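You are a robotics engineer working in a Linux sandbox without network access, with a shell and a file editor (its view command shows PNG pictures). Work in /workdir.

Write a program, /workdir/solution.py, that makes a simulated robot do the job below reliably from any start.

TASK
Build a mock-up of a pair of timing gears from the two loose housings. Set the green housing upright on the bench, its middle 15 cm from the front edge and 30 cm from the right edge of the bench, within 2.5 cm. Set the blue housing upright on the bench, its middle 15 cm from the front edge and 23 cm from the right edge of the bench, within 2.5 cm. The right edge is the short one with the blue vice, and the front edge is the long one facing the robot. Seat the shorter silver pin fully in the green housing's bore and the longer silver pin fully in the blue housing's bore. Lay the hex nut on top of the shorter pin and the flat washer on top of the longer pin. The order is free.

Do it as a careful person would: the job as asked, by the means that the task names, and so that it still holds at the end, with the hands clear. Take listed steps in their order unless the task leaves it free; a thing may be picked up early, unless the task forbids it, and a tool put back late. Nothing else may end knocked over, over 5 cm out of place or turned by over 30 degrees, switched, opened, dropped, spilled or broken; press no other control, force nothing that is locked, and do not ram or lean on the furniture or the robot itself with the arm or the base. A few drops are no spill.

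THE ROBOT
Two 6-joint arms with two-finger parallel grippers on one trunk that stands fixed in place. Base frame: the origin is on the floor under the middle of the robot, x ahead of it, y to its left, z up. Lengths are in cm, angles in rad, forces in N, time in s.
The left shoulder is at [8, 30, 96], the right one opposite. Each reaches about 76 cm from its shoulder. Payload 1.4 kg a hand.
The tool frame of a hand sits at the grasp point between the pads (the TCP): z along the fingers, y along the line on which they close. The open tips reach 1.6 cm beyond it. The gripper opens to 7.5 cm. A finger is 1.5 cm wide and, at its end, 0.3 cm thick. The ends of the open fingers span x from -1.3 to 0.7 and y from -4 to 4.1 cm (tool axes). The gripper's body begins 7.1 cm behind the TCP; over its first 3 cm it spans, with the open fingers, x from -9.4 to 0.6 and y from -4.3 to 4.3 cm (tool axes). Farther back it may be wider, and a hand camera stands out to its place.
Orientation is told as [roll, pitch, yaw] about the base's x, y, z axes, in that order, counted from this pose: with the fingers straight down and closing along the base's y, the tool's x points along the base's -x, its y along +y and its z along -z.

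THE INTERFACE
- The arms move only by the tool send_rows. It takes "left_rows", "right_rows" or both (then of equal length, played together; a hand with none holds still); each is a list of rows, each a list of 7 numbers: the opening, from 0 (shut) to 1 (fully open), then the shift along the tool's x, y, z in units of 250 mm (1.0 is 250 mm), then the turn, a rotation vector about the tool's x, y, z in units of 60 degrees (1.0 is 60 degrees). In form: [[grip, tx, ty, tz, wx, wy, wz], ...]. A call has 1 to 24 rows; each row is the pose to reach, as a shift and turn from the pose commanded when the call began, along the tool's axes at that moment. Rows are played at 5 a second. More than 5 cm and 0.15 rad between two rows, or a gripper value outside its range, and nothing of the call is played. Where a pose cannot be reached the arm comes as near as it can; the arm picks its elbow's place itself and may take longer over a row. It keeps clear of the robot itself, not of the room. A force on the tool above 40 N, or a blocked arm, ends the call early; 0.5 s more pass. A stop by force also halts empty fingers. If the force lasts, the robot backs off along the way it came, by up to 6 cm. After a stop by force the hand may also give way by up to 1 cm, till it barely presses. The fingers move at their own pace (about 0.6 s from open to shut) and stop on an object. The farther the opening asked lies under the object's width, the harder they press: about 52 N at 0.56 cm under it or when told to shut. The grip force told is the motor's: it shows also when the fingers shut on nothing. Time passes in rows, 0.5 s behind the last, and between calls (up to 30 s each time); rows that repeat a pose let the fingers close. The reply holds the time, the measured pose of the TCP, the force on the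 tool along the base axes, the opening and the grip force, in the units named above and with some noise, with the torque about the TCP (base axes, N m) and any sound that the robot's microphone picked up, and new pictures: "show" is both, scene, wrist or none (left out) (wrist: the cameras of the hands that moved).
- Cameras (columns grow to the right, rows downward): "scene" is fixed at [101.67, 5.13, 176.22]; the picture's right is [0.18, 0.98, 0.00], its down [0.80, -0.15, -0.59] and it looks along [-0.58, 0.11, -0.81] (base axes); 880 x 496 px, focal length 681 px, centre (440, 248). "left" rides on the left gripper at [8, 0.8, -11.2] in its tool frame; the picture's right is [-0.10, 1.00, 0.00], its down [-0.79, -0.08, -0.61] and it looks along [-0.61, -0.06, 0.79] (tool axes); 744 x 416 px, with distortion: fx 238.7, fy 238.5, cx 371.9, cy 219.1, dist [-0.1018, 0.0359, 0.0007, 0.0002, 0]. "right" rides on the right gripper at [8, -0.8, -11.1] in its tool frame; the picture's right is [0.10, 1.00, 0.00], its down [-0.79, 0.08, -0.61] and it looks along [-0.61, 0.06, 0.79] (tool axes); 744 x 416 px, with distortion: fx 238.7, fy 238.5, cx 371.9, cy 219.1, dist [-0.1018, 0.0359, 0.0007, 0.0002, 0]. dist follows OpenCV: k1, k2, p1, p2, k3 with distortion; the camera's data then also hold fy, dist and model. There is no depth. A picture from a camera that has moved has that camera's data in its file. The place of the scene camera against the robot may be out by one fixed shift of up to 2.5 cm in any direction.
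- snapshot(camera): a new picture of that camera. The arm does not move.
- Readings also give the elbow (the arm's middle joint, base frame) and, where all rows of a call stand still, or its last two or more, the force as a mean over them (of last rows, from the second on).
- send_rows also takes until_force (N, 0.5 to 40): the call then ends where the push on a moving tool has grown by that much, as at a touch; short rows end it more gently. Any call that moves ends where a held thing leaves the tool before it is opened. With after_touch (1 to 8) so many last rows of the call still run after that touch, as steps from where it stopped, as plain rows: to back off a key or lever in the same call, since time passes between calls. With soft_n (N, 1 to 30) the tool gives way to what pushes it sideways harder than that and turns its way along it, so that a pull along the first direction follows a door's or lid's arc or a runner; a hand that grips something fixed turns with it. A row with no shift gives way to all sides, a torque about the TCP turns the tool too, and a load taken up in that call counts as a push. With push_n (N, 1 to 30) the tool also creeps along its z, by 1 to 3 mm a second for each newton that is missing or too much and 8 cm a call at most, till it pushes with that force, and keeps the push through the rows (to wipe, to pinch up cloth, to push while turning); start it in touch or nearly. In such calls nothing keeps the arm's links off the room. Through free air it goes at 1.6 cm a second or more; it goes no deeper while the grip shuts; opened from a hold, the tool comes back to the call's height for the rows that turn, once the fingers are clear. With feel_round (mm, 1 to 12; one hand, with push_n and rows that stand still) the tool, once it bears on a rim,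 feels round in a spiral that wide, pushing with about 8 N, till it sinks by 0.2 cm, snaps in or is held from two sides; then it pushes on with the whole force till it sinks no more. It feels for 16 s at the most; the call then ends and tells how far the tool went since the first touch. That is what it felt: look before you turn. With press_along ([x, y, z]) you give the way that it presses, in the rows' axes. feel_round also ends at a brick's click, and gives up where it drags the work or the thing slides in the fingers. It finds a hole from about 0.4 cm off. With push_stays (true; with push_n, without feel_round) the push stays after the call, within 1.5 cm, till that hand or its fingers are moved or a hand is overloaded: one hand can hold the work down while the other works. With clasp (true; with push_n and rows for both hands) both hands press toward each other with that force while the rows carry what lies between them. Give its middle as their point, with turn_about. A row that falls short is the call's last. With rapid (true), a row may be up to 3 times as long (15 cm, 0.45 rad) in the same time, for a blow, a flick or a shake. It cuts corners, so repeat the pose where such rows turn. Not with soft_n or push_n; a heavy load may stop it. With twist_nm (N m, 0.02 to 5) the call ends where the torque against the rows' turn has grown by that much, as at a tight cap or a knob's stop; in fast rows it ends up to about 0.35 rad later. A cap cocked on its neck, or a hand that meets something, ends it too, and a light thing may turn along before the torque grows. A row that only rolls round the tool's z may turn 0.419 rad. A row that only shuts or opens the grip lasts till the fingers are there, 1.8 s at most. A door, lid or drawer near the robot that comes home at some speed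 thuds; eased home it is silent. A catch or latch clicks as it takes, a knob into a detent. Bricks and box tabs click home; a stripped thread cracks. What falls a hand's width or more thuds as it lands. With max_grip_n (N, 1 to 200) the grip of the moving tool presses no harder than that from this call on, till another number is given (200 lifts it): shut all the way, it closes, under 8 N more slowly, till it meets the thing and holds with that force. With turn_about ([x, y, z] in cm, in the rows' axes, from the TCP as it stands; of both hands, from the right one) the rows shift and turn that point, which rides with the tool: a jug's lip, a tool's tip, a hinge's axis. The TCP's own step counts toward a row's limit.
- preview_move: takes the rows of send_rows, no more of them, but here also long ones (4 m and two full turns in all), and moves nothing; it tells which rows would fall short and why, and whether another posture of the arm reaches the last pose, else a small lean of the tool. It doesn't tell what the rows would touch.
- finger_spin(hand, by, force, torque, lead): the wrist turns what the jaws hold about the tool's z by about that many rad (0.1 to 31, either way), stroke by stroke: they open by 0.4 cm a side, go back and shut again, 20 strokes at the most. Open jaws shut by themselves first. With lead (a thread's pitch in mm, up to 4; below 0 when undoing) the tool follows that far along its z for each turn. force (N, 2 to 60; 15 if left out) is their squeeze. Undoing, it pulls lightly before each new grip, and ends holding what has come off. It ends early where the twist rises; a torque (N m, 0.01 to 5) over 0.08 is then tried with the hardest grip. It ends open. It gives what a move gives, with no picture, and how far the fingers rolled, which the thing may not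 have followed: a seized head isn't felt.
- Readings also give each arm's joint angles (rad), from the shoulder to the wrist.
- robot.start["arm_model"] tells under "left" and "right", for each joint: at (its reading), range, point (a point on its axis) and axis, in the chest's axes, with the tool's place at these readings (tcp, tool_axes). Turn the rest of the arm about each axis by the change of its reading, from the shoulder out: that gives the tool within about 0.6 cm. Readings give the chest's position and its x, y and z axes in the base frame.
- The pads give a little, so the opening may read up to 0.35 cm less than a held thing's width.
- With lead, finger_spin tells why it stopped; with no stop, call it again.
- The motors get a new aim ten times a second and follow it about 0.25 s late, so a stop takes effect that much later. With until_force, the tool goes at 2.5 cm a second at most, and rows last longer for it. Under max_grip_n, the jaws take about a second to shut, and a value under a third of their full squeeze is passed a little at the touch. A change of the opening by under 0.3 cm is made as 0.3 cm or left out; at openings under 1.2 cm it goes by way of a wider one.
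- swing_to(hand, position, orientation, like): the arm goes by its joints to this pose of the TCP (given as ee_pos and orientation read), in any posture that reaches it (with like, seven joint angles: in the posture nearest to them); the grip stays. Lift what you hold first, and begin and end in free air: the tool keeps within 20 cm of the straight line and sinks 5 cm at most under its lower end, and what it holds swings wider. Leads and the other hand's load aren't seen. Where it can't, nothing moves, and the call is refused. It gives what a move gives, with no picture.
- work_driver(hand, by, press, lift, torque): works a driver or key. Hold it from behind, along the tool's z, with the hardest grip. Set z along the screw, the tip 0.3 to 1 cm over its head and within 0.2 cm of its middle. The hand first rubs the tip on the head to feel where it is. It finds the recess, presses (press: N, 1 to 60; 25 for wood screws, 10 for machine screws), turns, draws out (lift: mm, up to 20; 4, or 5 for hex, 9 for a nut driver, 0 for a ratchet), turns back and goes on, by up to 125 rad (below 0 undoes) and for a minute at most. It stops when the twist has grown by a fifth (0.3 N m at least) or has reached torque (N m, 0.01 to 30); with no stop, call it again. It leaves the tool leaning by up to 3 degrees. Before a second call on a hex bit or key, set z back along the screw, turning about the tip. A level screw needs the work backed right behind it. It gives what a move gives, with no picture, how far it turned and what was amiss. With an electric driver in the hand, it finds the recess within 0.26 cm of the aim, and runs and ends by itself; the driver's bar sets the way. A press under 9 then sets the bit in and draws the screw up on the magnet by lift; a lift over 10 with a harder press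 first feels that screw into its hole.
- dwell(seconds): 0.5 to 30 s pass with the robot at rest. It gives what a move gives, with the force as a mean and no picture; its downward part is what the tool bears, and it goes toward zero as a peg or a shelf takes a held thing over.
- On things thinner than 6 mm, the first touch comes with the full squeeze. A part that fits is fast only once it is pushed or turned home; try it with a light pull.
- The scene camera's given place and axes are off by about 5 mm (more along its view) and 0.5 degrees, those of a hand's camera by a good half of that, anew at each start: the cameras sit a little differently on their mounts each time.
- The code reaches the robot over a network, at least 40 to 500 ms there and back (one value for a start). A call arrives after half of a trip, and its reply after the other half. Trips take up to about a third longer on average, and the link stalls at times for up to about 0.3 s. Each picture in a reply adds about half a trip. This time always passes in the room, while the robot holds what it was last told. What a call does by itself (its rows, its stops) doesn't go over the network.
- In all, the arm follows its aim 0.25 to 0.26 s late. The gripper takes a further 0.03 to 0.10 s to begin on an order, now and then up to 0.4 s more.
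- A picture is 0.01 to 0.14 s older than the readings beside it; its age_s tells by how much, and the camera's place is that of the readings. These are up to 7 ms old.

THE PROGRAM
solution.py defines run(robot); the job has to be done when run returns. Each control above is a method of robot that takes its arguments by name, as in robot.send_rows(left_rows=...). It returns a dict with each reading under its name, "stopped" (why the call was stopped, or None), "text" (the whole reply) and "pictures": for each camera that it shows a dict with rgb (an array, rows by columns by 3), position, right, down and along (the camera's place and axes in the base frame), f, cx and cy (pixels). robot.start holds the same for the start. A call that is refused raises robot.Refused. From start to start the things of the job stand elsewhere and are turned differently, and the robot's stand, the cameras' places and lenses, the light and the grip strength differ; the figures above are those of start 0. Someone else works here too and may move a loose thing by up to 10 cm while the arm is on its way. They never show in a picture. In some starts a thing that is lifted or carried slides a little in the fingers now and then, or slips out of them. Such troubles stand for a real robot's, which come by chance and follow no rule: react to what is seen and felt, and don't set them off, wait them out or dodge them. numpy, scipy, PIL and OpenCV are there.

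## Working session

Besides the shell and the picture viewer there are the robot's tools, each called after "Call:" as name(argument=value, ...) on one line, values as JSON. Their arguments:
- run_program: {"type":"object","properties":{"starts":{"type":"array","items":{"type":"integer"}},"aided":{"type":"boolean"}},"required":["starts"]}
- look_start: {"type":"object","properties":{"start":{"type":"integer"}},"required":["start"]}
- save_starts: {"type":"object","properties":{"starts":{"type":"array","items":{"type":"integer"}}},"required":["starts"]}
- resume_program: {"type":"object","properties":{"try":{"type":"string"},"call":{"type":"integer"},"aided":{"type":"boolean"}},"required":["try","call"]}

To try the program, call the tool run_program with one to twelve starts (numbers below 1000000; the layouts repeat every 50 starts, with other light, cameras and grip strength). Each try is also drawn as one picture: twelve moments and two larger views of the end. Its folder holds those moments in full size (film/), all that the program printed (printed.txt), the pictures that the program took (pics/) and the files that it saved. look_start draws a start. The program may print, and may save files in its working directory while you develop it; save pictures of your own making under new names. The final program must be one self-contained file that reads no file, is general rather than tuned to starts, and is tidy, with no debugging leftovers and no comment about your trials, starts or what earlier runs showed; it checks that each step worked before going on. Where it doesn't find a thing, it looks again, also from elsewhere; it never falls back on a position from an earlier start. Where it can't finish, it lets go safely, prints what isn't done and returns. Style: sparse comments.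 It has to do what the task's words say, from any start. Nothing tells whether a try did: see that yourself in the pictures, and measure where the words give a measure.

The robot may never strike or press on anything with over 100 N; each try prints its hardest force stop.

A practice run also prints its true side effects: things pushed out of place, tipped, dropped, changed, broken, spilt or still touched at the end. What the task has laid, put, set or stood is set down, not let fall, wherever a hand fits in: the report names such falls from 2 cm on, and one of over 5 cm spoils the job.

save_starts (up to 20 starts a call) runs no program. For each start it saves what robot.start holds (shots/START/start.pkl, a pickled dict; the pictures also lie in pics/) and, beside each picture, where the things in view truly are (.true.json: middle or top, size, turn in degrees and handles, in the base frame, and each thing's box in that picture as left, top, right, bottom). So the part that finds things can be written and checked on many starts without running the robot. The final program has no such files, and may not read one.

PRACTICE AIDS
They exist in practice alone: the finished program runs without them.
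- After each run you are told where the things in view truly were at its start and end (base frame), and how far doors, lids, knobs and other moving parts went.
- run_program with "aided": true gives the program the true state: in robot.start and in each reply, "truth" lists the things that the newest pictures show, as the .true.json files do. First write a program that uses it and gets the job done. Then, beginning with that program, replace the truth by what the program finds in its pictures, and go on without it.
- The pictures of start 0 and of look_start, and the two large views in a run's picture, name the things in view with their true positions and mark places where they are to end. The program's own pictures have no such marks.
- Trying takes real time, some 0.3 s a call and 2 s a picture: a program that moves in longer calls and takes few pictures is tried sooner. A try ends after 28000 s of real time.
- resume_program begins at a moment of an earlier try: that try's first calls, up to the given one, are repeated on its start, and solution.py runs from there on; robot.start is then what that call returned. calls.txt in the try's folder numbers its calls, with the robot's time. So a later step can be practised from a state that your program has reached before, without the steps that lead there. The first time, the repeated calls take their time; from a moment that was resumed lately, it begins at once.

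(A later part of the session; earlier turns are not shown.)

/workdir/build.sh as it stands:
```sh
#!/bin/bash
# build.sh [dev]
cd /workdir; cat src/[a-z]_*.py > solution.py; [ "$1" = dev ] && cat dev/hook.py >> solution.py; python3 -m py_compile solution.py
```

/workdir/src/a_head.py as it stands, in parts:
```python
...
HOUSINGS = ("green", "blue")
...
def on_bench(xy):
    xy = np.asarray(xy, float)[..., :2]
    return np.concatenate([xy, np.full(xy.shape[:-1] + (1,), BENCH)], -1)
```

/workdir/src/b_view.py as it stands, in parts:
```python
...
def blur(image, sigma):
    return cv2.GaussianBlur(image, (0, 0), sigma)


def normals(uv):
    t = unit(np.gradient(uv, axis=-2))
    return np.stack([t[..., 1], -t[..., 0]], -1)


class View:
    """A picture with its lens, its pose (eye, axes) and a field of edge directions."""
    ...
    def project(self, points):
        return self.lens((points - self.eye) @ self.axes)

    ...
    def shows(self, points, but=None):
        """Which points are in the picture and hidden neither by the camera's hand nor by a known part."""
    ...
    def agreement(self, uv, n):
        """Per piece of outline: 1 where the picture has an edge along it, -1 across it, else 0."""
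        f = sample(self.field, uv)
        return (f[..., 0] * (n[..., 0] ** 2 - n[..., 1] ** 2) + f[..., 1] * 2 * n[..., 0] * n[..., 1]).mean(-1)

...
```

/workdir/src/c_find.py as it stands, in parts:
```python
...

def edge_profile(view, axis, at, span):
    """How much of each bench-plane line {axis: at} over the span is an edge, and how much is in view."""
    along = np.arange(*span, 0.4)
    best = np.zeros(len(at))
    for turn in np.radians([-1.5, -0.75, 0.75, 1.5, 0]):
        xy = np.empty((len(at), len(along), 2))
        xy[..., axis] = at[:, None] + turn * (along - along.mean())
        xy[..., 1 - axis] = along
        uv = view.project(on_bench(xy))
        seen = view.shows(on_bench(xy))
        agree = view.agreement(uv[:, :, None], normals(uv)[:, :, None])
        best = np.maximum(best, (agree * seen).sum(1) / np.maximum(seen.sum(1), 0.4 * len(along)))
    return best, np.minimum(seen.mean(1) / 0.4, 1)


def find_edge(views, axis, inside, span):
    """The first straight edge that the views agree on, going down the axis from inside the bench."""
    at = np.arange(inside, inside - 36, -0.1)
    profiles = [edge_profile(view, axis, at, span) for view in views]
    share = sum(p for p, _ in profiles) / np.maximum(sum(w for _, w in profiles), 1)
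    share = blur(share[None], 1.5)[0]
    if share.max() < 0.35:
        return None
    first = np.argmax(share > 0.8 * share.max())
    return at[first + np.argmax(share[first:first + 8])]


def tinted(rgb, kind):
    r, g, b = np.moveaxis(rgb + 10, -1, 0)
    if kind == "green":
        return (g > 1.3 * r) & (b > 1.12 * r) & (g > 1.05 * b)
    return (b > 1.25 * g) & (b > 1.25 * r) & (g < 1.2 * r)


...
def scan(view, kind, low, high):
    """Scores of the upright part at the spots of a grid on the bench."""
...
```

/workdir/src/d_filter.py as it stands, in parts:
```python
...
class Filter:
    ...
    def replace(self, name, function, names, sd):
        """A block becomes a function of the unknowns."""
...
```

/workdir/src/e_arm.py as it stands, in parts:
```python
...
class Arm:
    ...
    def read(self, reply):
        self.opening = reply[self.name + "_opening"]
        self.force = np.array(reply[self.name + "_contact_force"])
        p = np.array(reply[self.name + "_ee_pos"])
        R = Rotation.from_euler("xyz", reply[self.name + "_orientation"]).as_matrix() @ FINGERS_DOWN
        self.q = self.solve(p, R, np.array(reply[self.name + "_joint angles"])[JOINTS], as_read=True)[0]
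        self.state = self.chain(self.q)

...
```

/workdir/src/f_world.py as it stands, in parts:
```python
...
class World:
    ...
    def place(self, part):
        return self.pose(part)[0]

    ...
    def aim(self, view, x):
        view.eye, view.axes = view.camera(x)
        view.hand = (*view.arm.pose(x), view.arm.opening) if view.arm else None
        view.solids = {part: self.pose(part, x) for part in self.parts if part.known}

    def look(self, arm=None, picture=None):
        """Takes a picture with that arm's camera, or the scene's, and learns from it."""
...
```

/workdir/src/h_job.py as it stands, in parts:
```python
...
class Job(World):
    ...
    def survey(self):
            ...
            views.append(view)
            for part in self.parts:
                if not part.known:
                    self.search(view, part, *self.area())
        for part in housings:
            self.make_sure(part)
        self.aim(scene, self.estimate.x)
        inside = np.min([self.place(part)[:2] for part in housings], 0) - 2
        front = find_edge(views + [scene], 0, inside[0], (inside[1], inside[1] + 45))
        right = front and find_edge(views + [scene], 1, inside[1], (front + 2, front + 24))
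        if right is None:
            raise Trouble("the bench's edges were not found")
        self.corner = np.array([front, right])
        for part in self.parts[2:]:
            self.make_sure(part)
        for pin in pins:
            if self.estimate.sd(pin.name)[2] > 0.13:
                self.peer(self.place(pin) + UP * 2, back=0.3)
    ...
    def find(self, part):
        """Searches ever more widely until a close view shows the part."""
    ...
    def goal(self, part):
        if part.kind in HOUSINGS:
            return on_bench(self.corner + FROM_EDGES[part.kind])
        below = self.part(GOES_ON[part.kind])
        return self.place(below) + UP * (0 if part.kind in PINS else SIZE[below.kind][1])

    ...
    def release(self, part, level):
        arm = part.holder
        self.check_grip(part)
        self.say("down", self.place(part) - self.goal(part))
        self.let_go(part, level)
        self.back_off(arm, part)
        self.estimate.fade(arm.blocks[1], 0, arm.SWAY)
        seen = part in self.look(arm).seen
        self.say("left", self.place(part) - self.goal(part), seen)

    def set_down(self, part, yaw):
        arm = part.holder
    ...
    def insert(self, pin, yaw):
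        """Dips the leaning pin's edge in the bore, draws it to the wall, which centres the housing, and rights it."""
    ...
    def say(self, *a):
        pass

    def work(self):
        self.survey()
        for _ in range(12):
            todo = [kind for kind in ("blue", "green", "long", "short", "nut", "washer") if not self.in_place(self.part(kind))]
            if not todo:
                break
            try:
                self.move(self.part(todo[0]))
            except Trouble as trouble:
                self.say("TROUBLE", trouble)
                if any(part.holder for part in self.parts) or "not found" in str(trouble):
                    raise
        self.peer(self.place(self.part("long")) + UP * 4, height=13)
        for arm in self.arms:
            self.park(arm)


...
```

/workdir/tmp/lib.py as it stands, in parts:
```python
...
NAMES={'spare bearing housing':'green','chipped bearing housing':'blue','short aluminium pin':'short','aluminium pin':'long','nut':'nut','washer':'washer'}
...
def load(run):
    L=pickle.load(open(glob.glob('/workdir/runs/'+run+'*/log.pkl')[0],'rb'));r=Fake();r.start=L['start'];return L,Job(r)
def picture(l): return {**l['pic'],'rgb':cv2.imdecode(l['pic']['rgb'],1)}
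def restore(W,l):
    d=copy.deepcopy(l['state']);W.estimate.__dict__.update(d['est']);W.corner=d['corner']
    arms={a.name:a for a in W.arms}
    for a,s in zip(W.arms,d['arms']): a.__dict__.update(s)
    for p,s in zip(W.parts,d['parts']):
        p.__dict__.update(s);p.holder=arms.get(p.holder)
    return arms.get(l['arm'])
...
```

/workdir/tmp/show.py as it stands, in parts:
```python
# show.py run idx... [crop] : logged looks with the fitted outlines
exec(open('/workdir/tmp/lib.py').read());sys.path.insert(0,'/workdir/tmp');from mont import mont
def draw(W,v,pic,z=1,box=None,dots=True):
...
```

View /workdir/tmp/a.png

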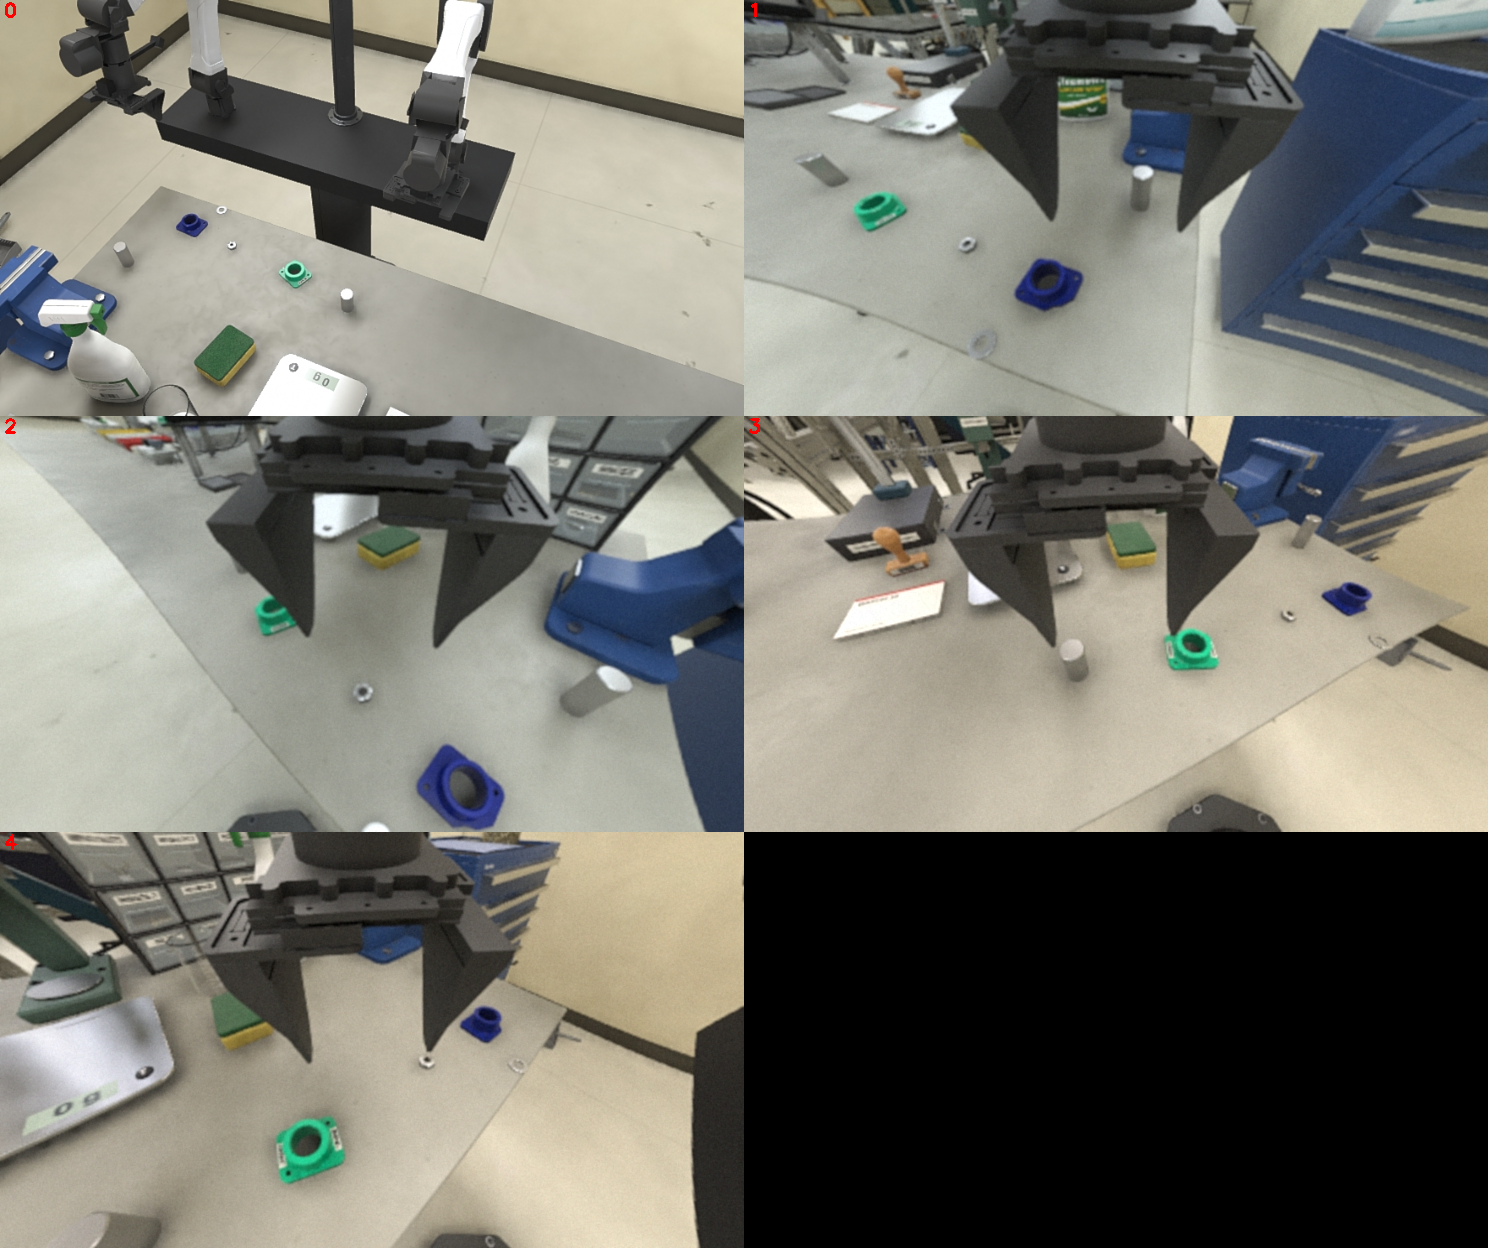

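View /workdir/tmp/a18.png

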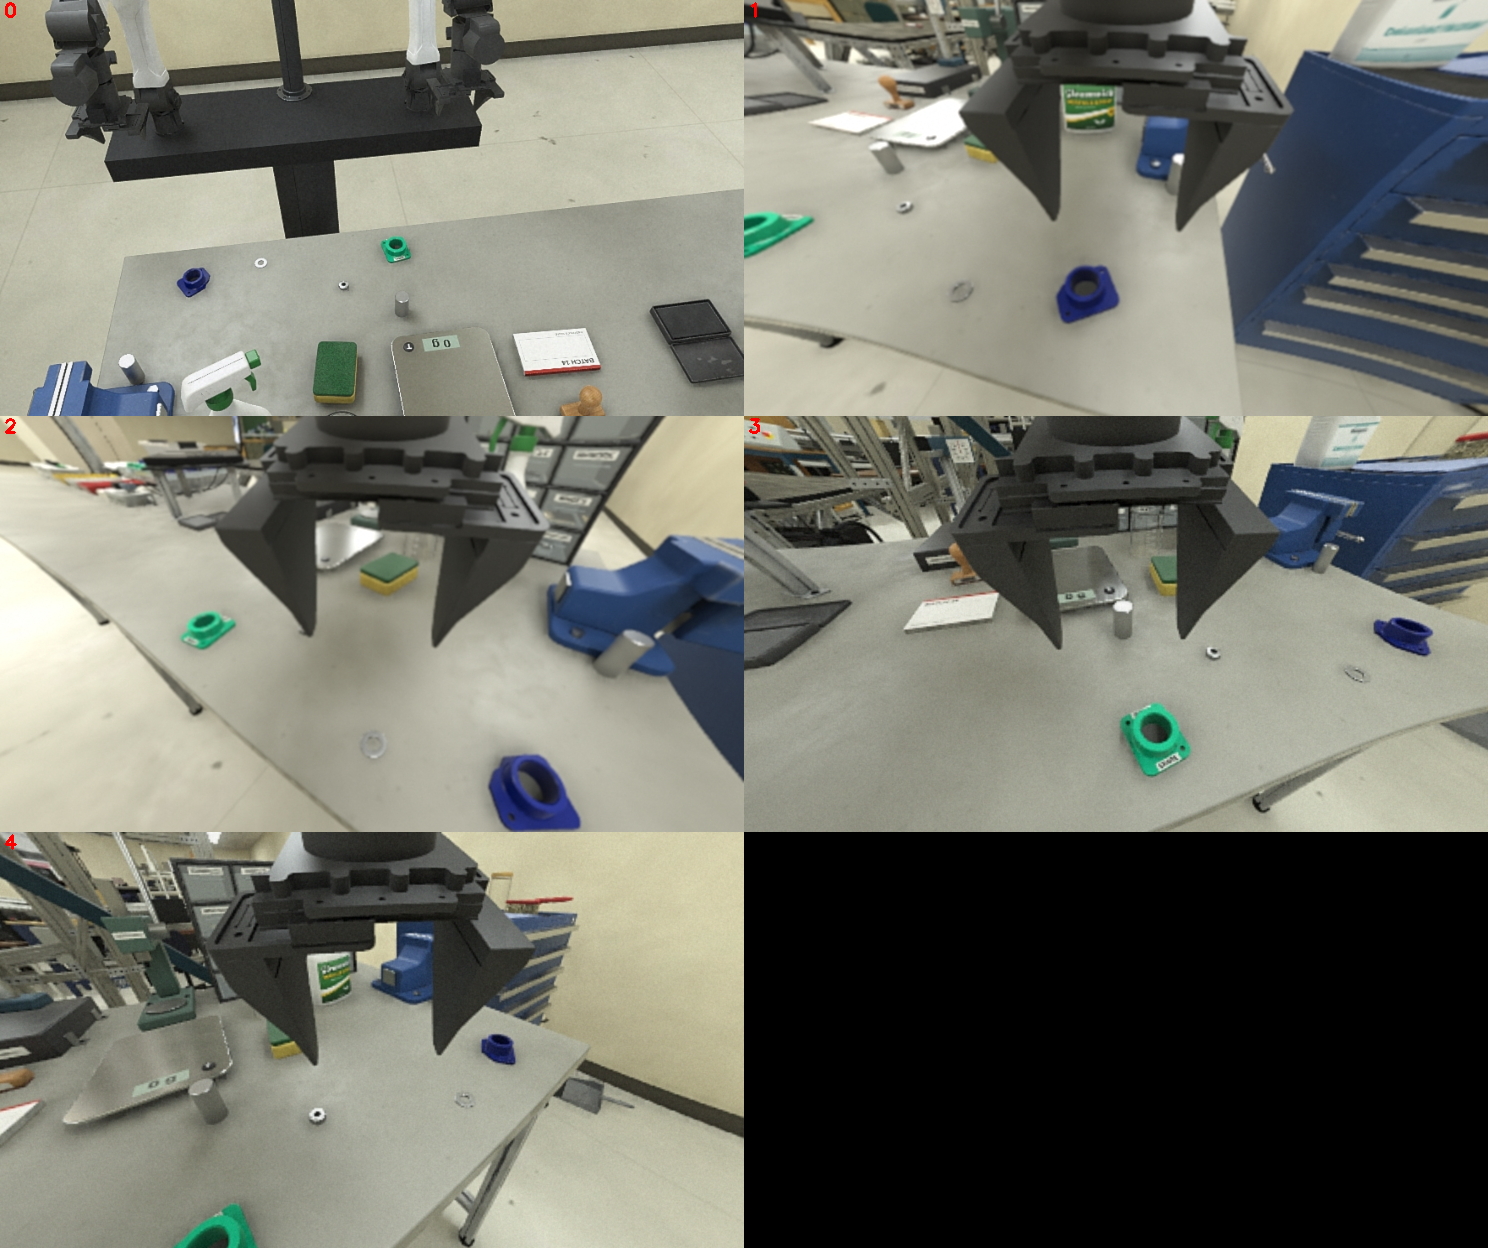

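```bash
cd /workdir; cat tmp/plot.py; cat > tmp/t_edge.py <<'EOF'
exec(open('/workdir/tmp/lib.py').read())
for run in sys.argv[1:]:
    L,W=load(run);views=[]
    b=[t for t in L['start']['truth'] if 'bench' in t['name']][0]['top'];c=np.array([b[0]-14,b[1]-60])
    for l in L['looks'][:5]:
        arm=restore(W,l);views.append(W.look(arm,picture(l)))
    W.aim(views[0],W.estimate.x)
    inside=np.min([W.place(p)[:2] for p in W.parts[:2]],0)-2
    print(run,c,inside)
    for axis,span in((0,(inside[1],inside[1]+45)),(1,(c[0]+2,c[0]+24))):
        at=np.arange(inside[axis],inside[axis]-36,-.1)
        for v in views:
            p,w=edge_profile(v,axis,at,span)
            pk=[i for i in range(1,len(p)-1) if p[i]>=p[max(0,i-8):i+8].max() and p[i]>.2]
            print('  ',axis,v.arm and v.arm.name,' '.join('%.1f:%.2f/%.1f'%(at[i],p[i],w[i]) for i in pk))
EOF
python3 tmp/t_edge.py 011_start3 011_start13 011_start18
```

```text
import cv2,numpy as np
def panel(series,w=430,h=300,title='',lines=True):
    im=np.full((h,w,3),255,np.uint8);X=np.concatenate([s[0] for s in series]);Y=np.concatenate([s[1] for s in series])
    x0,x1,y0,y1=X.min(),X.max()+1e-9,Y.min(),Y.max()+1e-9
    f=lambda x,y:(int(40+(x-x0)/(x1-x0)*(w-50)),int(h-20-(y-y0)/(y1-y0)*(h-40)))
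    def ticks(a,b):
        s=10**np.floor(np.log10((b-a)/3));s*=1 if (b-a)/s<8 else 2 if (b-a)/s<16 else 5
        return np.arange(np.ceil(a/s)*s,b,s)
    for t in ticks(x0,x1): cv2.line(im,f(t,y0),f(t,y1),(225,)*3);cv2.putText(im,'%g'%round(t,6),(f(t,y0)[0]-8,h-5),0,.35,(0,0,0))
    for t in ticks(y0,y1): cv2.line(im,f(x0,t),f(x1,t),(225,)*3);cv2.putText(im,'%g'%round(t,6),(2,f(x0,t)[1]+3),0,.35,(0,0,0))
    for s,c in zip(series,[(200,0,0),(0,0,220),(0,150,0),(160,0,160),(0,140,220),(0,0,0)]*9):
        P=[f(*p) for p in zip(*s)]
        if lines: cv2.polylines(im,[np.array(P)],False,c,1,cv2.LINE_AA)
        for p in P: cv2.circle(im,p,2,c,-1)
    cv2.putText(im,title,(45,14),0,.45,(0,0,0));return im
011_start3 [ 32. -31.] [ 38.34 -18.49]
   0 None 32.7:0.90/1.0 18.8:0.86/1.0 13.7:0.91/1.0
   0 right 32.5:0.79/1.0
   0 right 32.9:0.79/1.0
   0 left 32.9:0.80/1.0
   0 left 32.6:0.69/1.0 18.7:0.70/0.7
   1 None -20.2:0.36/1.0 -24.7:0.21/1.0 -30.7:0.97/1.0 -36.3:0.79/1.0
   1 right -30.7:0.83/1.0 -33.2:0.53/1.0 -54.2:0.24/1.0
   1 right -30.6:0.65/0.7
   1 left -30.4:0.67/1.0
   1 left -21.8:0.34/1.0 -30.3:0.85/1.0 -31.5:0.87/1.0
011_start13 [ 37. -31.] [ 45.04 -16.46]
   0 None 36.4:0.87/1.0 17.5:0.80/1.0 11.9:0.96/1.0
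   0 right 36.9:0.89/1.0
   0 right 36.0:0.93/1.0
   0 left 36.2:0.88/1.0
   0 left 44.1:0.20/1.0 36.3:0.85/1.0
   1 None -30.6:0.94/1.0
   1 right -31.1:0.89/1.0 -32.8:0.45/1.0 -33.8:0.59/1.0
   1 right -30.2:0.98/1.0
   1 left -29.7:0.75/1.0 -40.9:0.21/1.0 -47.6:0.23/1.0 -49.8:0.32/1.0 -51.9:0.31/1.0
   1 left -29.9:0.47/1.0
011_start18 [ 42. -36.] [ 46.83 -21.92]
   0 None 42.4:0.88/1.0 19.0:0.85/1.0 11.1:0.97/1.0
   0 right 42.1:0.91/1.0
   0 right 42.5:0.93/1.0 41.0:0.47/1.0
   0 left 42.3:0.85/1.0
   0 left 42.6:0.92/1.0
   1 None -35.8:0.85/1.0 -57.0:0.23/0.5
   1 right -36.6:0.92/1.0 -57.7:0.30/1.0
   1 right -35.0:0.49/0.5
   1 left -30.0:0.85/1.0 -36.2:0.26/1.0 -37.7:0.30/1.0 -40.7:0.33/1.0 -45.0:0.46/1.0 -51.0:0.39/0.8 -57.2:0.25/0.5
   1 left -33.3:0.73/1.0
```

```bash
cd /workdir; python3 - <<'EOF'
s=open('src/c_find.py').read()
a=s.index('def edge_profile'); b=s.index('def tinted')
new='''def edge_profile(view, axis, at, span):
    """How much of each bench-plane line {axis: at} over the span shows as an edge."""
    along = np.arange(*span, 0.4)
    best = np.zeros(len(at))
    for turn in np.radians([-1.5, -0.75, 0, 0.75, 1.5]):
        xy = np.empty((len(at), len(along), 2))
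        xy[..., axis] = at[:, None] + turn * (along - along.mean())
        xy[..., 1 - axis] = along
        uv = view.project(on_bench(xy))
        seen = view.shows(on_bench(xy))
        agree = view.agreement(uv[:, :, None], normals(uv)[:, :, None])
        best = np.maximum(best, (agree * seen).sum(1) / np.maximum(seen.sum(1), 0.4 * len(along)))
    return blur(best[None], 1.0)[0]


def find_edge(views, axis, inside, span):
    """The straight edge that the most views agree on, going down the axis from inside the bench."""
    at = np.arange(inside, inside - 30, -0.1)
    profiles = np.array([edge_profile(view, axis, at, span) for view in views])
    votes = cv2.dilate(profiles, np.ones((1, 19))) > 0.45
    if votes.sum(0).max() < min(len(views), 2):
        return None
    first = np.argmax(votes.sum(0))
    near = slice(max(first - 9, 0), first + 19)
    return at[near][np.argmax(profiles[votes[:, first], near], 1)].mean()


'''
open('src/c_find.py','w').write(s[:a]+new+s[b:])
EOF
cat > tmp/t_edge.py <<'EOF'
exec(open('/workdir/tmp/lib.py').read())
for run in sys.argv[1:]:
    L,W=load(run);views=[]
    b=[t for t in L['start']['truth'] if 'bench' in t['name']][0]['top'];c=np.array([b[0]-14,b[1]-60])
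    for l in L['looks'][:5]:
        arm=restore(W,l);views.append(W.look(arm,picture(l)))
    W.aim(views[0],W.estimate.x)
    inside=np.min([W.place(p)[:2] for p in W.parts[:2]],0)-2
    f=find_edge(views,0,inside[0],(inside[1],inside[1]+45));r=find_edge(views[:3],1,inside[1],(f+2,f+24))
    T={NAMES[t['name']]:np.array(t['centre'][:2]) for t in L['start']['truth'] if t['name'] in NAMES}
    print(run,c,f,r,'rel err',[(W.place(p)[:2]-[f,r])-(T[p.kind]-c) for p in W.parts[:2]])
EOF
python3 tmp/t_edge.py 011_start3 011_start13 011_start18
cat > tmp/t_edge2.py <<'EOF'
import sys;sys.path.insert(0,'tmp')
from t_det import *
for s in S:
    st,T,c=load(s);v=View(st['pictures']['scene'])
    H=[]
    for k in HOUSINGS:
        P,sc=scan(v,k,[28,-45],[66,45]);H.append(P[np.argmax(sc)])
    off=H[0]-T['green'];inside=np.min(H,0)[:2]-2
    f=find_edge([v],0,inside[0],(inside[1],inside[1]+45));r=f and find_edge([v],1,inside[1],(f+2,f+24))
    e=np.array([f or 0,r or 0])-c-off[:2]
    print(s,e,'!!!' if abs(e).max()>1 else '',end=' | ')
EOF
python3 tmp/t_edge2.py
```

```text
011_start3 [ 32. -31.] 32.74240214313727 -30.758429370557025 rel err [array([-0.16,  0.15]), array([-0.1 , -0.03])]
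011_start13 [ 37. -31.] 36.41640065472558 -30.590325087739473 rel err [array([-0.18,  0.49]), array([0.43, 0.33])]
011_start18 [ 42. -36.] 42.325705086195775 -35.824580283779746 rel err [array([0.  , 0.42]), array([-0.08,  1.4 ])]
0 [0.2 0.4]  | 1 [-0.   0.9]  | 2 [-0.1 -0.4]  | 3 [0.3 0.2]  | 4 [0.2 0.7]  | 5 [-0.2 -0.1]  | 6 [  0.2 -13.9] !!! | 7 [0.3 2.7] !!! | 8 [0.2 0.3]  | 9 [-0.4 -0.7]  | 10 [-0.1  0.6]  | 11 [-0.   0.5]  | 12 [ 0.1 -0.1]  | 13 [-0.   0.4]  | 14 [0.3 0.6]  | 15 [ 0.4 35.7] !!! | 16 [-0.  -0.1]  | 17 [0.2 1.7] !!! | 18 [0.4 0.8]  | 19 [0.2 0.5]  | 50 [0.5 0.3]  | 51 [-0.   0.4]  | 52 [-0.   9.9] !!! | 53 [-0.  -0.2]  | 54 [ 0.3 -0.1]  | 55 [-0. -0.]  | 56 [ 0.2 -0.3]  | 57 [-0.1  0.4]  | 58 [ 0.1 -0.1]  | 59 [ 0.1 -0.1]  | 60 [0.7 2.3] !!! | 61 [0.1 0.3]  | 62 [0.1 0.2]  | 63 [0.2 0.7]  | 64 [-0.   0.4]  | 65 [0.3 0.5]  | 66 [-0.2 -0.3]  | 67 [0.3 0.4]  | 68 [0.4 1. ]  | 69 [0.5 0.2]  | 100 [0.3 1.1] !!! | 101 [0.1 0.6]  | 102 [0.5 9.3] !!! | 103 [ 0.3 -0.1]  | 104 [0.3 0.6]  | 105 [0.4 0.5]  | 106 [0.1 0.6]  | 107 [-0.  3.] !!! | 108 [-0.2  0.4]  | 109 [0.1 2. ] !!! | 110 [0.4 0.3]  | 111 [0.3 0.8]  | 112 [-0.1  0. ]  | 113 [-0.   0.1]  | 114 [ 0.1 -0.4]  | 115 [0.2 0.5]  | 116 [0.1 0.4]  | 117 [ 0.3 -0.1]  | 118 [-0.3  0.1]  | 119 [0.5 0.7]  | 
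```

```bash
cd /workdir; python3 - <<'EOF'
s=open('src/h_job.py').read()
s=s.replace('''        front = find_edge(views + [scene], 0, inside[0], (inside[1], inside[1] + 45))
        right = front and find_edge(views + [scene], 1, inside[1], (front + 2, front + 24))''','''        front = find_edge(views + [scene], 0, inside[0], (inside[1], inside[1] + 45))
        right = front and find_edge(views[:2] + [scene], 1, inside[1], (front + 2, front + 24))''')
s=s.replace('''        self.say("left", self.place(part) - self.goal(part), seen)''','''        self.say("left", self.place(part) - self.goal(part), seen)
        if not seen:
            self.find(part)''')
s=s.replace("for _ in range(12):\n            todo","for _ in range(10):\n            todo")
open('src/h_job.py','w').write(s)
EOF
./build.sh dev
```

```text
(no output)
```

Call:
run_program(starts=[0,1,2,4,5,6,7,8], aided=true)

```text
start 0: the program ran to its end; ended at 253 s after 134 calls; force stops 0; side effects: none; picture: runs/012_start0/film.png
truly, at the start (base frame, cm): spare bearing housing middle [44.5, 16.9, 83.0], turned -152.0 degrees; right bench top top [46.0, 29.0, 82.0], turned -90.0 degrees; chipped bearing housing middle [42.0, -21.0, 83.1], turned -90.0 degrees; short aluminium pin middle [55.3, 11.0, 84.4], turned -156.0 degrees; bore top [44.5, 16.9, 82.0], turned -132.0 degrees; aluminium pin middle [44.2, -27.0, 84.8], turned 174.0 degrees; bore top [42.0, -21.0, 82.0], turned -102.0 degrees; nut middle [37.9, -6.0, 82.4], turned -122.0 degrees; washer middle [40.3, -2.4, 82.1], turned 95.0 degrees; parts scale tare button middle [61.4, 20.5, 83.9], slid to -0.0 (shut 0.0, open 0.2); pad of batch cards middle [65.0, 45.0, 82.4], turned -93.0 degrees; parts scale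 middle [70.0, 26.0, 82.9], turned -90.0 degrees; sponge middle [64.0, 8.0, 83.6]
truly, at the end (base frame, cm): spare bearing housing middle [45.4, -4.3, 83.0], turned -173.0 degrees; right bench top top [46.0, 29.0, 82.0], turned -90.0 degrees; chipped bearing housing middle [46.2, -9.5, 83.1], turned -83.0 degrees; short aluminium pin middle [50.5, -1.9, 83.2], turned 96.0 degrees; bore top [45.4, -4.3, 82.0], turned -153.0 degrees; aluminium pin middle [46.2, -9.5, 84.8], turned -163.0 degrees; bore top [46.2, -9.5, 82.0], turned -95.0 degrees; nut middle [37.9, -6.0, 82.4], turned -122.0 degrees; washer middle [40.3, -2.4, 82.1], turned 95.0 degrees; sponge middle [64.0, 8.0, 83.6]; parts scale tare button middle [61.4, 20.5, 83.9], slid to -0.0 (shut 0.0, open 0.2); spray bottle trigger middle [74.7, -2.6, 104.5], turned to -0.0 degrees (shut 0.0, open 20.0); spray bottle middle [76.0, -6.0, 95.5], turned -70.0 degrees; parts scale middle [70.0, 26.0, 82.9], turned -90.0 degrees; lab beaker middle [78.0, 8.0, 86.7], turned -90.0 degrees; vice jaw middle [70.0, -28.7, 88.4], slid to 0.0 (shut 0.0, open 8.0)
truly, parts that move: parts scale tare button slides from 0 (shut) to 2 (open) mm: -0 at the start, -0 to -0 on the way, -0 at the end; vice jaw slides from 0 (shut) to 80 (open) mm: 0 at the start, 0 to 0 on the way, 0 at the end; vice screw bar turns from 0 (shut) to 200 (open) degrees: 0 at the start, 0 to 0 on the way, 0 at the end; spray bottle trigger turns from 0 (shut) to 20 (open) degrees: -0 at the start, -0 to -0 on the way, -0 at the end
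Not done: the short was not found
green 3.7 blue 1.7 short 5.6 z1.2 long 0.0 z2.8 nut 13.3 z0.4 washer 9.2 z0.1
calls 134 looks 36 cpu 32

start 1: the program ran to its end; ended at 406 s after 203 calls; force stops 0; side effects: none; picture: runs/012_start1/film.png
truly, at the start (base frame, cm): spare bearing housing middle [51.0, 22.7, 83.0], turned 173.0 degrees; right bench top top [56.0, 34.0, 82.0], turned -90.0 degrees; chipped bearing housing middle [50.5, -8.5, 83.1], turned -84.0 degrees; short aluminium pin middle [54.2, 11.2, 84.4], turned 82.0 degrees; bore top [51.0, 22.7, 82.0], turned -167.0 degrees; aluminium pin middle [62.0, -19.1, 84.8], turned 64.0 degrees; bore top [50.5, -8.5, 82.0], turned -96.0 degrees; nut middle [49.5, -2.5, 82.4], turned 127.0 degrees; washer middle [43.9, 2.4, 82.1], turned 80.0 degrees; parts scale tare button middle [71.4, 25.5, 83.9], slid to -0.0 (shut 0.0, open 0.2); sponge middle [74.0, 13.0, 83.6]; vice screw bar middle [80.0, -32.5, 86.6], turned to 0.0 degrees (shut 0.0, open 200.0); parts scale middle [80.0, 31.0, 82.9], turned -90.0 degrees; vice jaw middle [80.0, -23.7, 88.4], slid to 0.0 (shut 0.0, open 8.0); pad of batch cards middle [75.0, 50.0, 82.4], turned -93.0 degrees
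truly, at the end (base frame, cm): spare bearing housing middle [57.5, 6.5, 83.0], turned 130.0 degrees; right bench top top [56.0, 34.0, 82.0], turned -90.0 degrees; chipped bearing housing middle [61.2, -3.2, 83.1], turned -85.0 degrees; short aluminium pin middle [54.2, 11.2, 84.4], turned 82.0 degrees; bore top [57.5, 6.5, 82.0], turned 150.0 degrees; aluminium pin middle [56.2, -1.2, 83.2], turned 8.0 degrees; bore top [61.2, -3.2, 82.0], turned -97.0 degrees; nut middle [49.5, -2.5, 82.4], turned 127.0 degrees; washer middle [43.9, 2.4, 82.1], turned 80.0 degrees; sponge middle [74.0, 13.0, 83.6]; spray bottle middle [86.0, -1.0, 95.5], turned -70.0 degrees; spray bottle trigger middle [84.7, 2.4, 104.5], turned to -0.0 degrees (shut 0.0, open 20.0); vice jaw middle [80.0, -23.7, 88.4], slid to 0.0 (shut 0.0, open 8.0); parts scale tare button middle [71.4, 25.5, 83.9], slid to -0.0 (shut 0.0, open 0.2); lab beaker middle [88.0, 13.0, 86.7], turned -90.0 degrees; vice screw bar middle [80.0, -32.5, 86.6], turned to 0.0 degrees (shut 0.0, open 200.0)
truly, parts that move: parts scale tare button slides from 0 (shut) to 2 (open) mm: -0 at the start, -0 to -0 on the way, -0 at the end; vice screw bar turns from 0 (shut) to 200 (open) degrees: 0 at the start, 0 to 0 on the way, 0 at the end; vice jaw slides from 0 (shut) to 80 (open) mm: 0 at the start, 0 to 0 on the way, 0 at the end; spray bottle trigger turns from 0 (shut) to 20 (open) degrees: -0 at the start, -0 to -0 on the way, -0 at the end
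       ~~~~~~~~~~^^^^^^^^^^^^^^^^^^^^^^
  File "solution.py", line 543, in follow
    done = self.play(np.vstack([path[1:-1], ease]))
  File "solution.py", line 519, in play
    reply = self.robot.send_rows(**{self.name + "_rows": rows}, show="none", **options)
  File "solution.py", line 1279, in call
    rep=getattr(s.r,name)(**kw); s.take(rep)
           ~~~~~~~~~~~~^^
Refused: row 1 steps farther than a row can; nothing moved

green 2.5 blue 4.2 short 5.7 z2.4 long 5.4 z1.2 nut 14.5 z0.4 washer 12.8 z0.1
calls 202 looks 47 cpu 27

start 2: the program ran to its end; ended at 214 s after 122 calls; force stops 0; side effects: spare pin is still touched; picture: runs/012_start2/film.png
truly, at the start (base frame, cm): spare bearing housing middle [55.8, 14.7, 83.0], turned 85.0 degrees; right bench top top [56.0, 29.0, 82.0], turned -90.0 degrees; chipped bearing housing middle [53.6, -15.6, 83.1], turned 158.0 degrees; short aluminium pin middle [62.9, 23.2, 84.4], turned 9.0 degrees; bore top [55.8, 14.7, 82.0], turned 105.0 degrees; aluminium pin middle [64.4, -6.1, 84.8], turned 74.0 degrees; bore top [53.6, -15.6, 82.0], turned 146.0 degrees; nut middle [47.7, 6.6, 82.4], turned -155.0 degrees; washer middle [43.8, -8.2, 82.1], turned 174.0 degrees; vice jaw middle [80.0, -28.7, 88.4], slid to 0.0 (shut 0.0, open 8.0); vice screw bar middle [80.0, -37.5, 86.6], turned to 0.0 degrees (shut 0.0, open 200.0)
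truly, at the end (base frame, cm): spare bearing housing middle [56.6, -2.8, 83.0], turned 59.0 degrees; right bench top top [56.0, 29.0, 82.0], turned -90.0 degrees; chipped bearing housing middle [53.9, -10.9, 83.1], turned 173.0 degrees; short aluminium pin middle [62.9, 23.2, 84.4], turned 9.0 degrees; bore top [56.6, -2.8, 82.0], turned 79.0 degrees; aluminium pin middle [57.0, -8.9, 88.5], turned 75.0 degrees; bore top [53.9, -10.9, 82.0], turned 161.0 degrees; nut middle [47.7, 6.6, 82.4], turned -155.0 degrees; washer middle [43.8, -8.2, 82.1], turned 174.0 degrees; sponge middle [74.0, 8.0, 83.6]; spray bottle middle [86.0, -6.0, 95.5], turned -70.0 degrees; vice jaw middle [80.0, -28.7, 88.4], slid to 0.0 (shut 0.0, open 8.0); spray bottle trigger middle [84.7, -2.6, 104.5], turned to -0.0 degrees (shut 0.0, open 20.0); parts scale tare button middle [71.4, 20.5, 83.9], slid to -0.0 (shut 0.0, open 0.2); lab beaker middle [88.0, 8.0, 86.7], turned -90.0 degrees; vice screw bar middle [80.0, -37.5, 86.6], turned to 0.0 degrees (shut 0.0, open 200.0)
truly, parts that move: vice jaw slides from 0 (shut) to 80 (open) mm: 0 at the start, 0 to 0 on the way, 0 at the end; vice screw bar turns from 0 (shut) to 200 (open) degrees: 0 at the start, 0 to 0 on the way, 0 at the end; spray bottle trigger turns from 0 (shut) to 20 (open) degrees: -0 at the start, -0 to -0 on the way, -0 at the end; parts scale tare button slides from 0 (shut) to 2 (open) mm: -0 at the start, -0 to -0 on the way, -0 at the end
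Not done: the long pin doesn't go in
green 1.8 blue 4.2 short 26.8 z2.4 long 3.7 z6.5 nut 22.5 z0.4 washer 13.2 z0.1
calls 122 looks 24 cpu 17

start 4: the program ran to its end; ended at 185 s after 106 calls; force stops 0; side effects: spare pin is still touched; picture: runs/012_start4/film.png
truly, at the start (base frame, cm): spare bearing housing middle [46.7, 13.0, 83.0], turned -102.0 degrees; right bench top top [51.0, 29.0, 82.0], turned -90.0 degrees; chipped bearing housing middle [48.4, -19.3, 83.1], turned 115.0 degrees; short aluminium pin middle [60.4, 1.9, 84.4], turned -162.0 degrees; bore top [46.7, 13.0, 82.0], turned -82.0 degrees; aluminium pin middle [60.4, -7.7, 84.8], turned -126.0 degrees; bore top [48.4, -19.3, 82.0], turned 103.0 degrees; nut middle [50.2, 5.7, 82.4], turned 121.0 degrees; washer middle [40.7, -15.2, 82.1], turned 156.0 degrees; parts scale tare button middle [66.4, 20.5, 83.9], slid to -0.0 (shut 0.0, open 0.2)
truly, at the end (base frame, cm): spare bearing housing middle [51.6, -0.7, 83.0], turned -123.0 degrees; right bench top top [51.0, 29.0, 82.0], turned -90.0 degrees; chipped bearing housing middle [48.0, -7.8, 83.2], turned 129.0 degrees; short aluminium pin middle [60.4, 1.9, 84.4], turned -162.0 degrees; bore top [51.6, -0.7, 82.0], turned -103.0 degrees; aluminium pin middle [47.1, -7.9, 87.4], turned -105.0 degrees; bore top [48.0, -7.8, 82.0], turned 117.0 degrees; nut middle [50.2, 5.7, 82.4], turned 121.0 degrees; washer middle [40.7, -15.2, 82.1], turned 156.0 degrees; sponge middle [69.0, 8.0, 83.6]; spray bottle middle [81.0, -6.0, 95.5], turned -70.0 degrees; vice jaw middle [75.0, -28.7, 88.4], slid to 0.0 (shut 0.0, open 8.0); parts scale tare button middle [66.4, 20.5, 83.9], slid to -0.0 (shut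 0.0, open 0.2); spray bottle trigger middle [79.7, -2.6, 104.5], turned to -0.0 degrees (shut 0.0, open 20.0); lab beaker middle [83.0, 8.0, 86.7], turned -90.0 degrees; vice screw bar middle [75.0, -37.5, 86.6], turned to 0.0 degrees (shut 0.0, open 200.0)
truly, parts that move: parts scale tare button slides from 0 (shut) to 2 (open) mm: -0 at the start, -0 to -0 on the way, -0 at the end; vice jaw slides from 0 (shut) to 80 (open) mm: 0 at the start, 0 to 0 on the way, 0 at the end; vice screw bar turns from 0 (shut) to 200 (open) degrees: 0 at the start, 0 to 0 on the way, 0 at the end; spray bottle trigger turns from 0 (shut) to 20 (open) degrees: -0 at the start, -0 to -0 on the way, -0 at the end
^^^^^^^^^^^^^^^^^^^^^^^^^^^^^^^^^^^^^^^
  File "solution.py", line 543, in follow
    done = self.play(np.vstack([path[1:-1], ease]))
  File "solution.py", line 519, in play
    reply = self.robot.send_rows(**{self.name + "_rows": rows}, show="none", **options)
  File "solution.py", line 1279, in call
    rep=getattr(s.r,name)(**kw); s.take(rep)
           ~~~~~~~~~~~~^^
Refused: row 1 steps farther than a row can; nothing moved

green 0.5 blue 4.0 short 9.2 z2.4 long 0.9 z5.4 nut 10.9 z0.4 washer 9.7 z0.1
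calls 105 looks 21 cpu 16

start 5: the program ran to its end; ended at 0 s after 1 calls; force stops 0; side effects: none; picture: runs/012_start5/film.png
truly, at the start (base frame, cm): spare bearing housing middle [49.2, 8.1, 83.0], turned -60.0 degrees; right bench top top [51.0, 24.0, 82.0], turned -90.0 degrees; chipped bearing housing middle [50.7, -26.7, 83.1], turned -176.0 degrees; short aluminium pin middle [59.5, -5.8, 84.4], turned 40.0 degrees; bore top [49.2, 8.1, 82.0], turned -40.0 degrees; aluminium pin middle [64.2, -29.9, 84.8], turned -177.0 degrees; bore top [50.7, -26.7, 82.0], turned 172.0 degrees; nut middle [49.4, 1.2, 82.4], turned 83.0 degrees; washer middle [43.8, -13.2, 82.1], turned -57.0 degrees; parts scale tare button middle [66.4, 15.5, 83.9], slid to -0.0 (shut 0.0, open 0.2)
truly, at the end (base frame, cm): spare bearing housing middle [49.2, 8.1, 83.0], turned -60.0 degrees; right bench top top [51.0, 24.0, 82.0], turned -90.0 degrees; chipped bearing housing middle [50.7, -26.7, 83.1], turned -176.0 degrees; short aluminium pin middle [59.5, -5.8, 84.4], turned 40.0 degrees; bore top [49.2, 8.1, 82.0], turned -40.0 degrees; aluminium pin middle [64.2, -29.9, 84.8], turned -177.0 degrees; bore top [50.7, -26.7, 82.0], turned 172.0 degrees; nut middle [49.4, 1.2, 82.4], turned 83.0 degrees; washer middle [43.8, -13.2, 82.1], turned -57.0 degrees; parts scale tare button middle [66.4, 15.5, 83.9], slid to -0.0 (shut 0.0, open 0.2)
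truly, parts that move: parts scale tare button slides from 0 (shut) to 2 (open) mm: -0 at the start, -0 to -0 on the way, -0 at the end
          ~~~~~~~~~~^^^^^^^^^^^^^^^^^^^^^^
  File "solution.py", line 543, in follow
    done = self.play(np.vstack([path[1:-1], ease]))
  File "solution.py", line 519, in play
    reply = self.robot.send_rows(**{self.name + "_rows": rows}, show="none", **options)
  File "solution.py", line 1279, in call
    rep=getattr(s.r,name)(**kw); s.take(rep)
           ~~~~~~~~~~~~^^
Refused: 1.0013333333333334 is not a number from 0 to 1

green 14.4 blue 13.8 short 17.3 z2.4 long 13.9 z2.8 nut 12.3 z0.4 washer 26.4 z0.1
calls 0 looks 0 cpu 0

start 6: the program ran to its end; ended at 340 s after 188 calls; force stops 0; side effects: none; picture: runs/012_start6/film.png
truly, at the start (base frame, cm): spare bearing housing middle [46.8, 22.0, 83.0], turned 9.0 degrees; right bench top top [51.0, 29.0, 82.0], turned -90.0 degrees; chipped bearing housing middle [43.7, -19.0, 83.1], turned -37.0 degrees; short aluminium pin middle [51.4, 5.0, 84.4], turned -60.0 degrees; bore top [46.8, 22.0, 82.0], turned 29.0 degrees; aluminium pin middle [59.6, -14.0, 84.8], turned -75.0 degrees; bore top [43.7, -19.0, 82.0], turned -49.0 degrees; nut middle [38.3, 9.8, 82.4], turned -163.0 degrees; washer middle [39.7, -6.9, 82.1], turned 52.0 degrees; parts scale tare button middle [66.4, 20.5, 83.9], slid to -0.0 (shut 0.0, open 0.2)
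truly, at the end (base frame, cm): spare bearing housing middle [52.9, 0.6, 83.0], turned -45.0 degrees; right bench top top [51.0, 29.0, 82.0], turned -90.0 degrees; chipped bearing housing middle [51.9, -6.3, 83.1], turned -136.0 degrees; short aluminium pin middle [51.4, 5.0, 84.4], turned -60.0 degrees; bore top [52.9, 0.6, 82.0], turned -25.0 degrees; aluminium pin middle [47.8, 0.0, 83.2], turned -122.0 degrees; bore top [51.9, -6.3, 82.0], turned -148.0 degrees; nut middle [38.3, 9.8, 82.4], turned -163.0 degrees; washer middle [39.7, -6.9, 82.1], turned 52.0 degrees; sponge middle [69.0, 8.0, 83.6]; parts scale tare button middle [66.4, 20.5, 83.9], slid to -0.0 (shut 0.0, open 0.2); parts scale middle [75.0, 26.0, 82.9], turned -90.0 degrees; spray bottle trigger middle [79.7, -2.6, 104.5], turned to -0.0 degrees (shut 0.0, open 20.0); spray bottle middle [81.0, -6.0, 95.5], turned -70.0 degrees; lab beaker middle [83.0, 8.0, 86.7], turned -90.0 degrees
truly, parts that move: parts scale tare button slides from 0 (shut) to 2 (open) mm: -0 at the start, -0 to -0 on the way, -0 at the end; vice jaw slides from 0 (shut) to 80 (open) mm: 0 at the start, 0 to 0 on the way, 0 at the end; vice screw bar turns from 0 (shut) to 200 (open) degrees: 0 at the start, 0 to 0 on the way, 0 at the end; spray bottle trigger turns from 0 (shut) to 20 (open) degrees: -0 at the start, -0 to -0 on the way, -0 at the end
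Not done: the long was not found
green 1.8 blue 1.7 short 4.6 z2.4 long 7.5 z1.2 nut 14.0 z0.4 washer 10.6 z0.1
calls 188 looks 44 cpu 36

start 7: the program ran to its end; ended at 0 s after 1 calls; force stops 0; side effects: none; picture: runs/012_start7/film.png
truly, at the start (base frame, cm): spare bearing housing middle [48.4, 28.6, 83.0], turned -76.0 degrees; right bench top top [51.0, 34.0, 82.0], turned -90.0 degrees; chipped bearing housing middle [45.4, -6.6, 83.1], turned 161.0 degrees; short aluminium pin middle [58.0, 31.0, 84.4], turned 67.0 degrees; bore top [48.4, 28.6, 82.0], turned -56.0 degrees; aluminium pin middle [59.3, -2.9, 84.8], turned 120.0 degrees; bore top [45.4, -6.6, 82.0], turned 149.0 degrees; nut middle [49.2, 15.3, 82.4], turned 64.0 degrees; washer middle [52.5, -12.1, 82.1], turned 133.0 degrees; vice screw bar middle [75.0, -32.5, 86.6], turned to 0.0 degrees (shut 0.0, open 200.0); vice jaw middle [75.0, -23.7, 88.4], slid to 0.0 (shut 0.0, open 8.0)
truly, at the end (base frame, cm): spare bearing housing middle [48.4, 28.6, 83.0], turned -76.0 degrees; right bench top top [51.0, 34.0, 82.0], turned -90.0 degrees; chipped bearing housing middle [45.4, -6.6, 83.1], turned 161.0 degrees; short aluminium pin middle [58.0, 31.0, 84.4], turned 67.0 degrees; bore top [48.4, 28.6, 82.0], turned -56.0 degrees; aluminium pin middle [59.3, -2.9, 84.8], turned 120.0 degrees; bore top [45.4, -6.6, 82.0], turned 149.0 degrees; nut middle [49.2, 15.3, 82.4], turned 64.0 degrees; washer middle [52.5, -12.1, 82.1], turned 133.0 degrees; vice screw bar middle [75.0, -32.5, 86.6], turned to 0.0 degrees (shut 0.0, open 200.0); vice jaw middle [75.0, -23.7, 88.4], slid to 0.0 (shut 0.0, open 8.0)
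truly, parts that move: vice screw bar turns from 0 (shut) to 200 (open) degrees: 0 at the start, 0 to 0 on the way, 0 at the end; vice jaw slides from 0 (shut) to 80 (open) mm: 0 at the start, 0 to 0 on the way, 0 at the end
          ~~~~~~~~~~^^^^^^^^^^^^^^^^^^^^^^
  File "solution.py", line 543, in follow
    done = self.play(np.vstack([path[1:-1], ease]))
  File "solution.py", line 519, in play
    reply = self.robot.send_rows(**{self.name + "_rows": rows}, show="none", **options)
  File "solution.py", line 1279, in call
    rep=getattr(s.r,name)(**kw); s.take(rep)
           ~~~~~~~~~~~~^^
Refused: 1.0013333333333334 is not a number from 0 to 1

green 24.9 blue 7.5 short 9.9 z2.4 long 14.4 z2.8 nut 18.0 z0.4 washer 11.4 z0.1
calls 0 looks 0 cpu 0

start 8: the program ran to its end; ended at 470 s after 273 calls; force stops 0; side effects: none; picture: runs/012_start8/film.png
truly, at the start (base frame, cm): spare bearing housing middle [50.5, 20.1, 83.0], turned 71.0 degrees; right bench top top [56.0, 29.0, 82.0], turned -90.0 degrees; chipped bearing housing middle [48.2, -11.3, 83.1], turned -177.0 degrees; short aluminium pin middle [61.0, 12.7, 84.4], turned 119.0 degrees; bore top [50.5, 20.1, 82.0], turned 91.0 degrees; aluminium pin middle [60.8, -14.1, 84.8], turned 134.0 degrees; bore top [48.2, -11.3, 82.0], turned 171.0 degrees; nut middle [51.9, 8.0, 82.4], turned 62.0 degrees; washer middle [48.1, -5.5, 82.1], turned -45.0 degrees
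truly, at the end (base frame, cm): spare bearing housing middle [53.7, -2.1, 83.0], turned 8.0 degrees; right bench top top [56.0, 29.0, 82.0], turned -90.0 degrees; chipped bearing housing middle [50.8, -9.9, 83.1], turned -148.0 degrees; short aluminium pin middle [53.7, -2.1, 84.4], turned 95.0 degrees; bore top [53.7, -2.1, 82.0], turned 28.0 degrees; aluminium pin middle [60.9, -12.5, 83.3], turned 7.0 degrees; bore top [50.8, -9.9, 82.0], turned -160.0 degrees; nut middle [51.9, 8.0, 82.4], turned 62.0 degrees; washer middle [48.1, -5.5, 82.1], turned -45.0 degrees
truly, parts that move: vice jaw slides from 0 (shut) to 80 (open) mm: 0 at the start, 0 to 0 on the way, 0 at the end; vice screw bar turns from 0 (shut) to 200 (open) degrees: 0 at the start, 0 to 0 on the way, 0 at the end; spray bottle trigger turns from 0 (shut) to 20 (open) degrees: -0 at the start, -0 to -0 on the way, -0 at the end; parts scale tare button slides from 0 (shut) to 2 (open) mm: -0 at the start, -0 to -0 on the way, -0 at the end
green 3.5 blue 6.5 short 0.0 z2.4 long 10.4 z1.3 nut 10.3 z0.4 washer 14.6 z0.1
calls 273 looks 53 cpu 29
```

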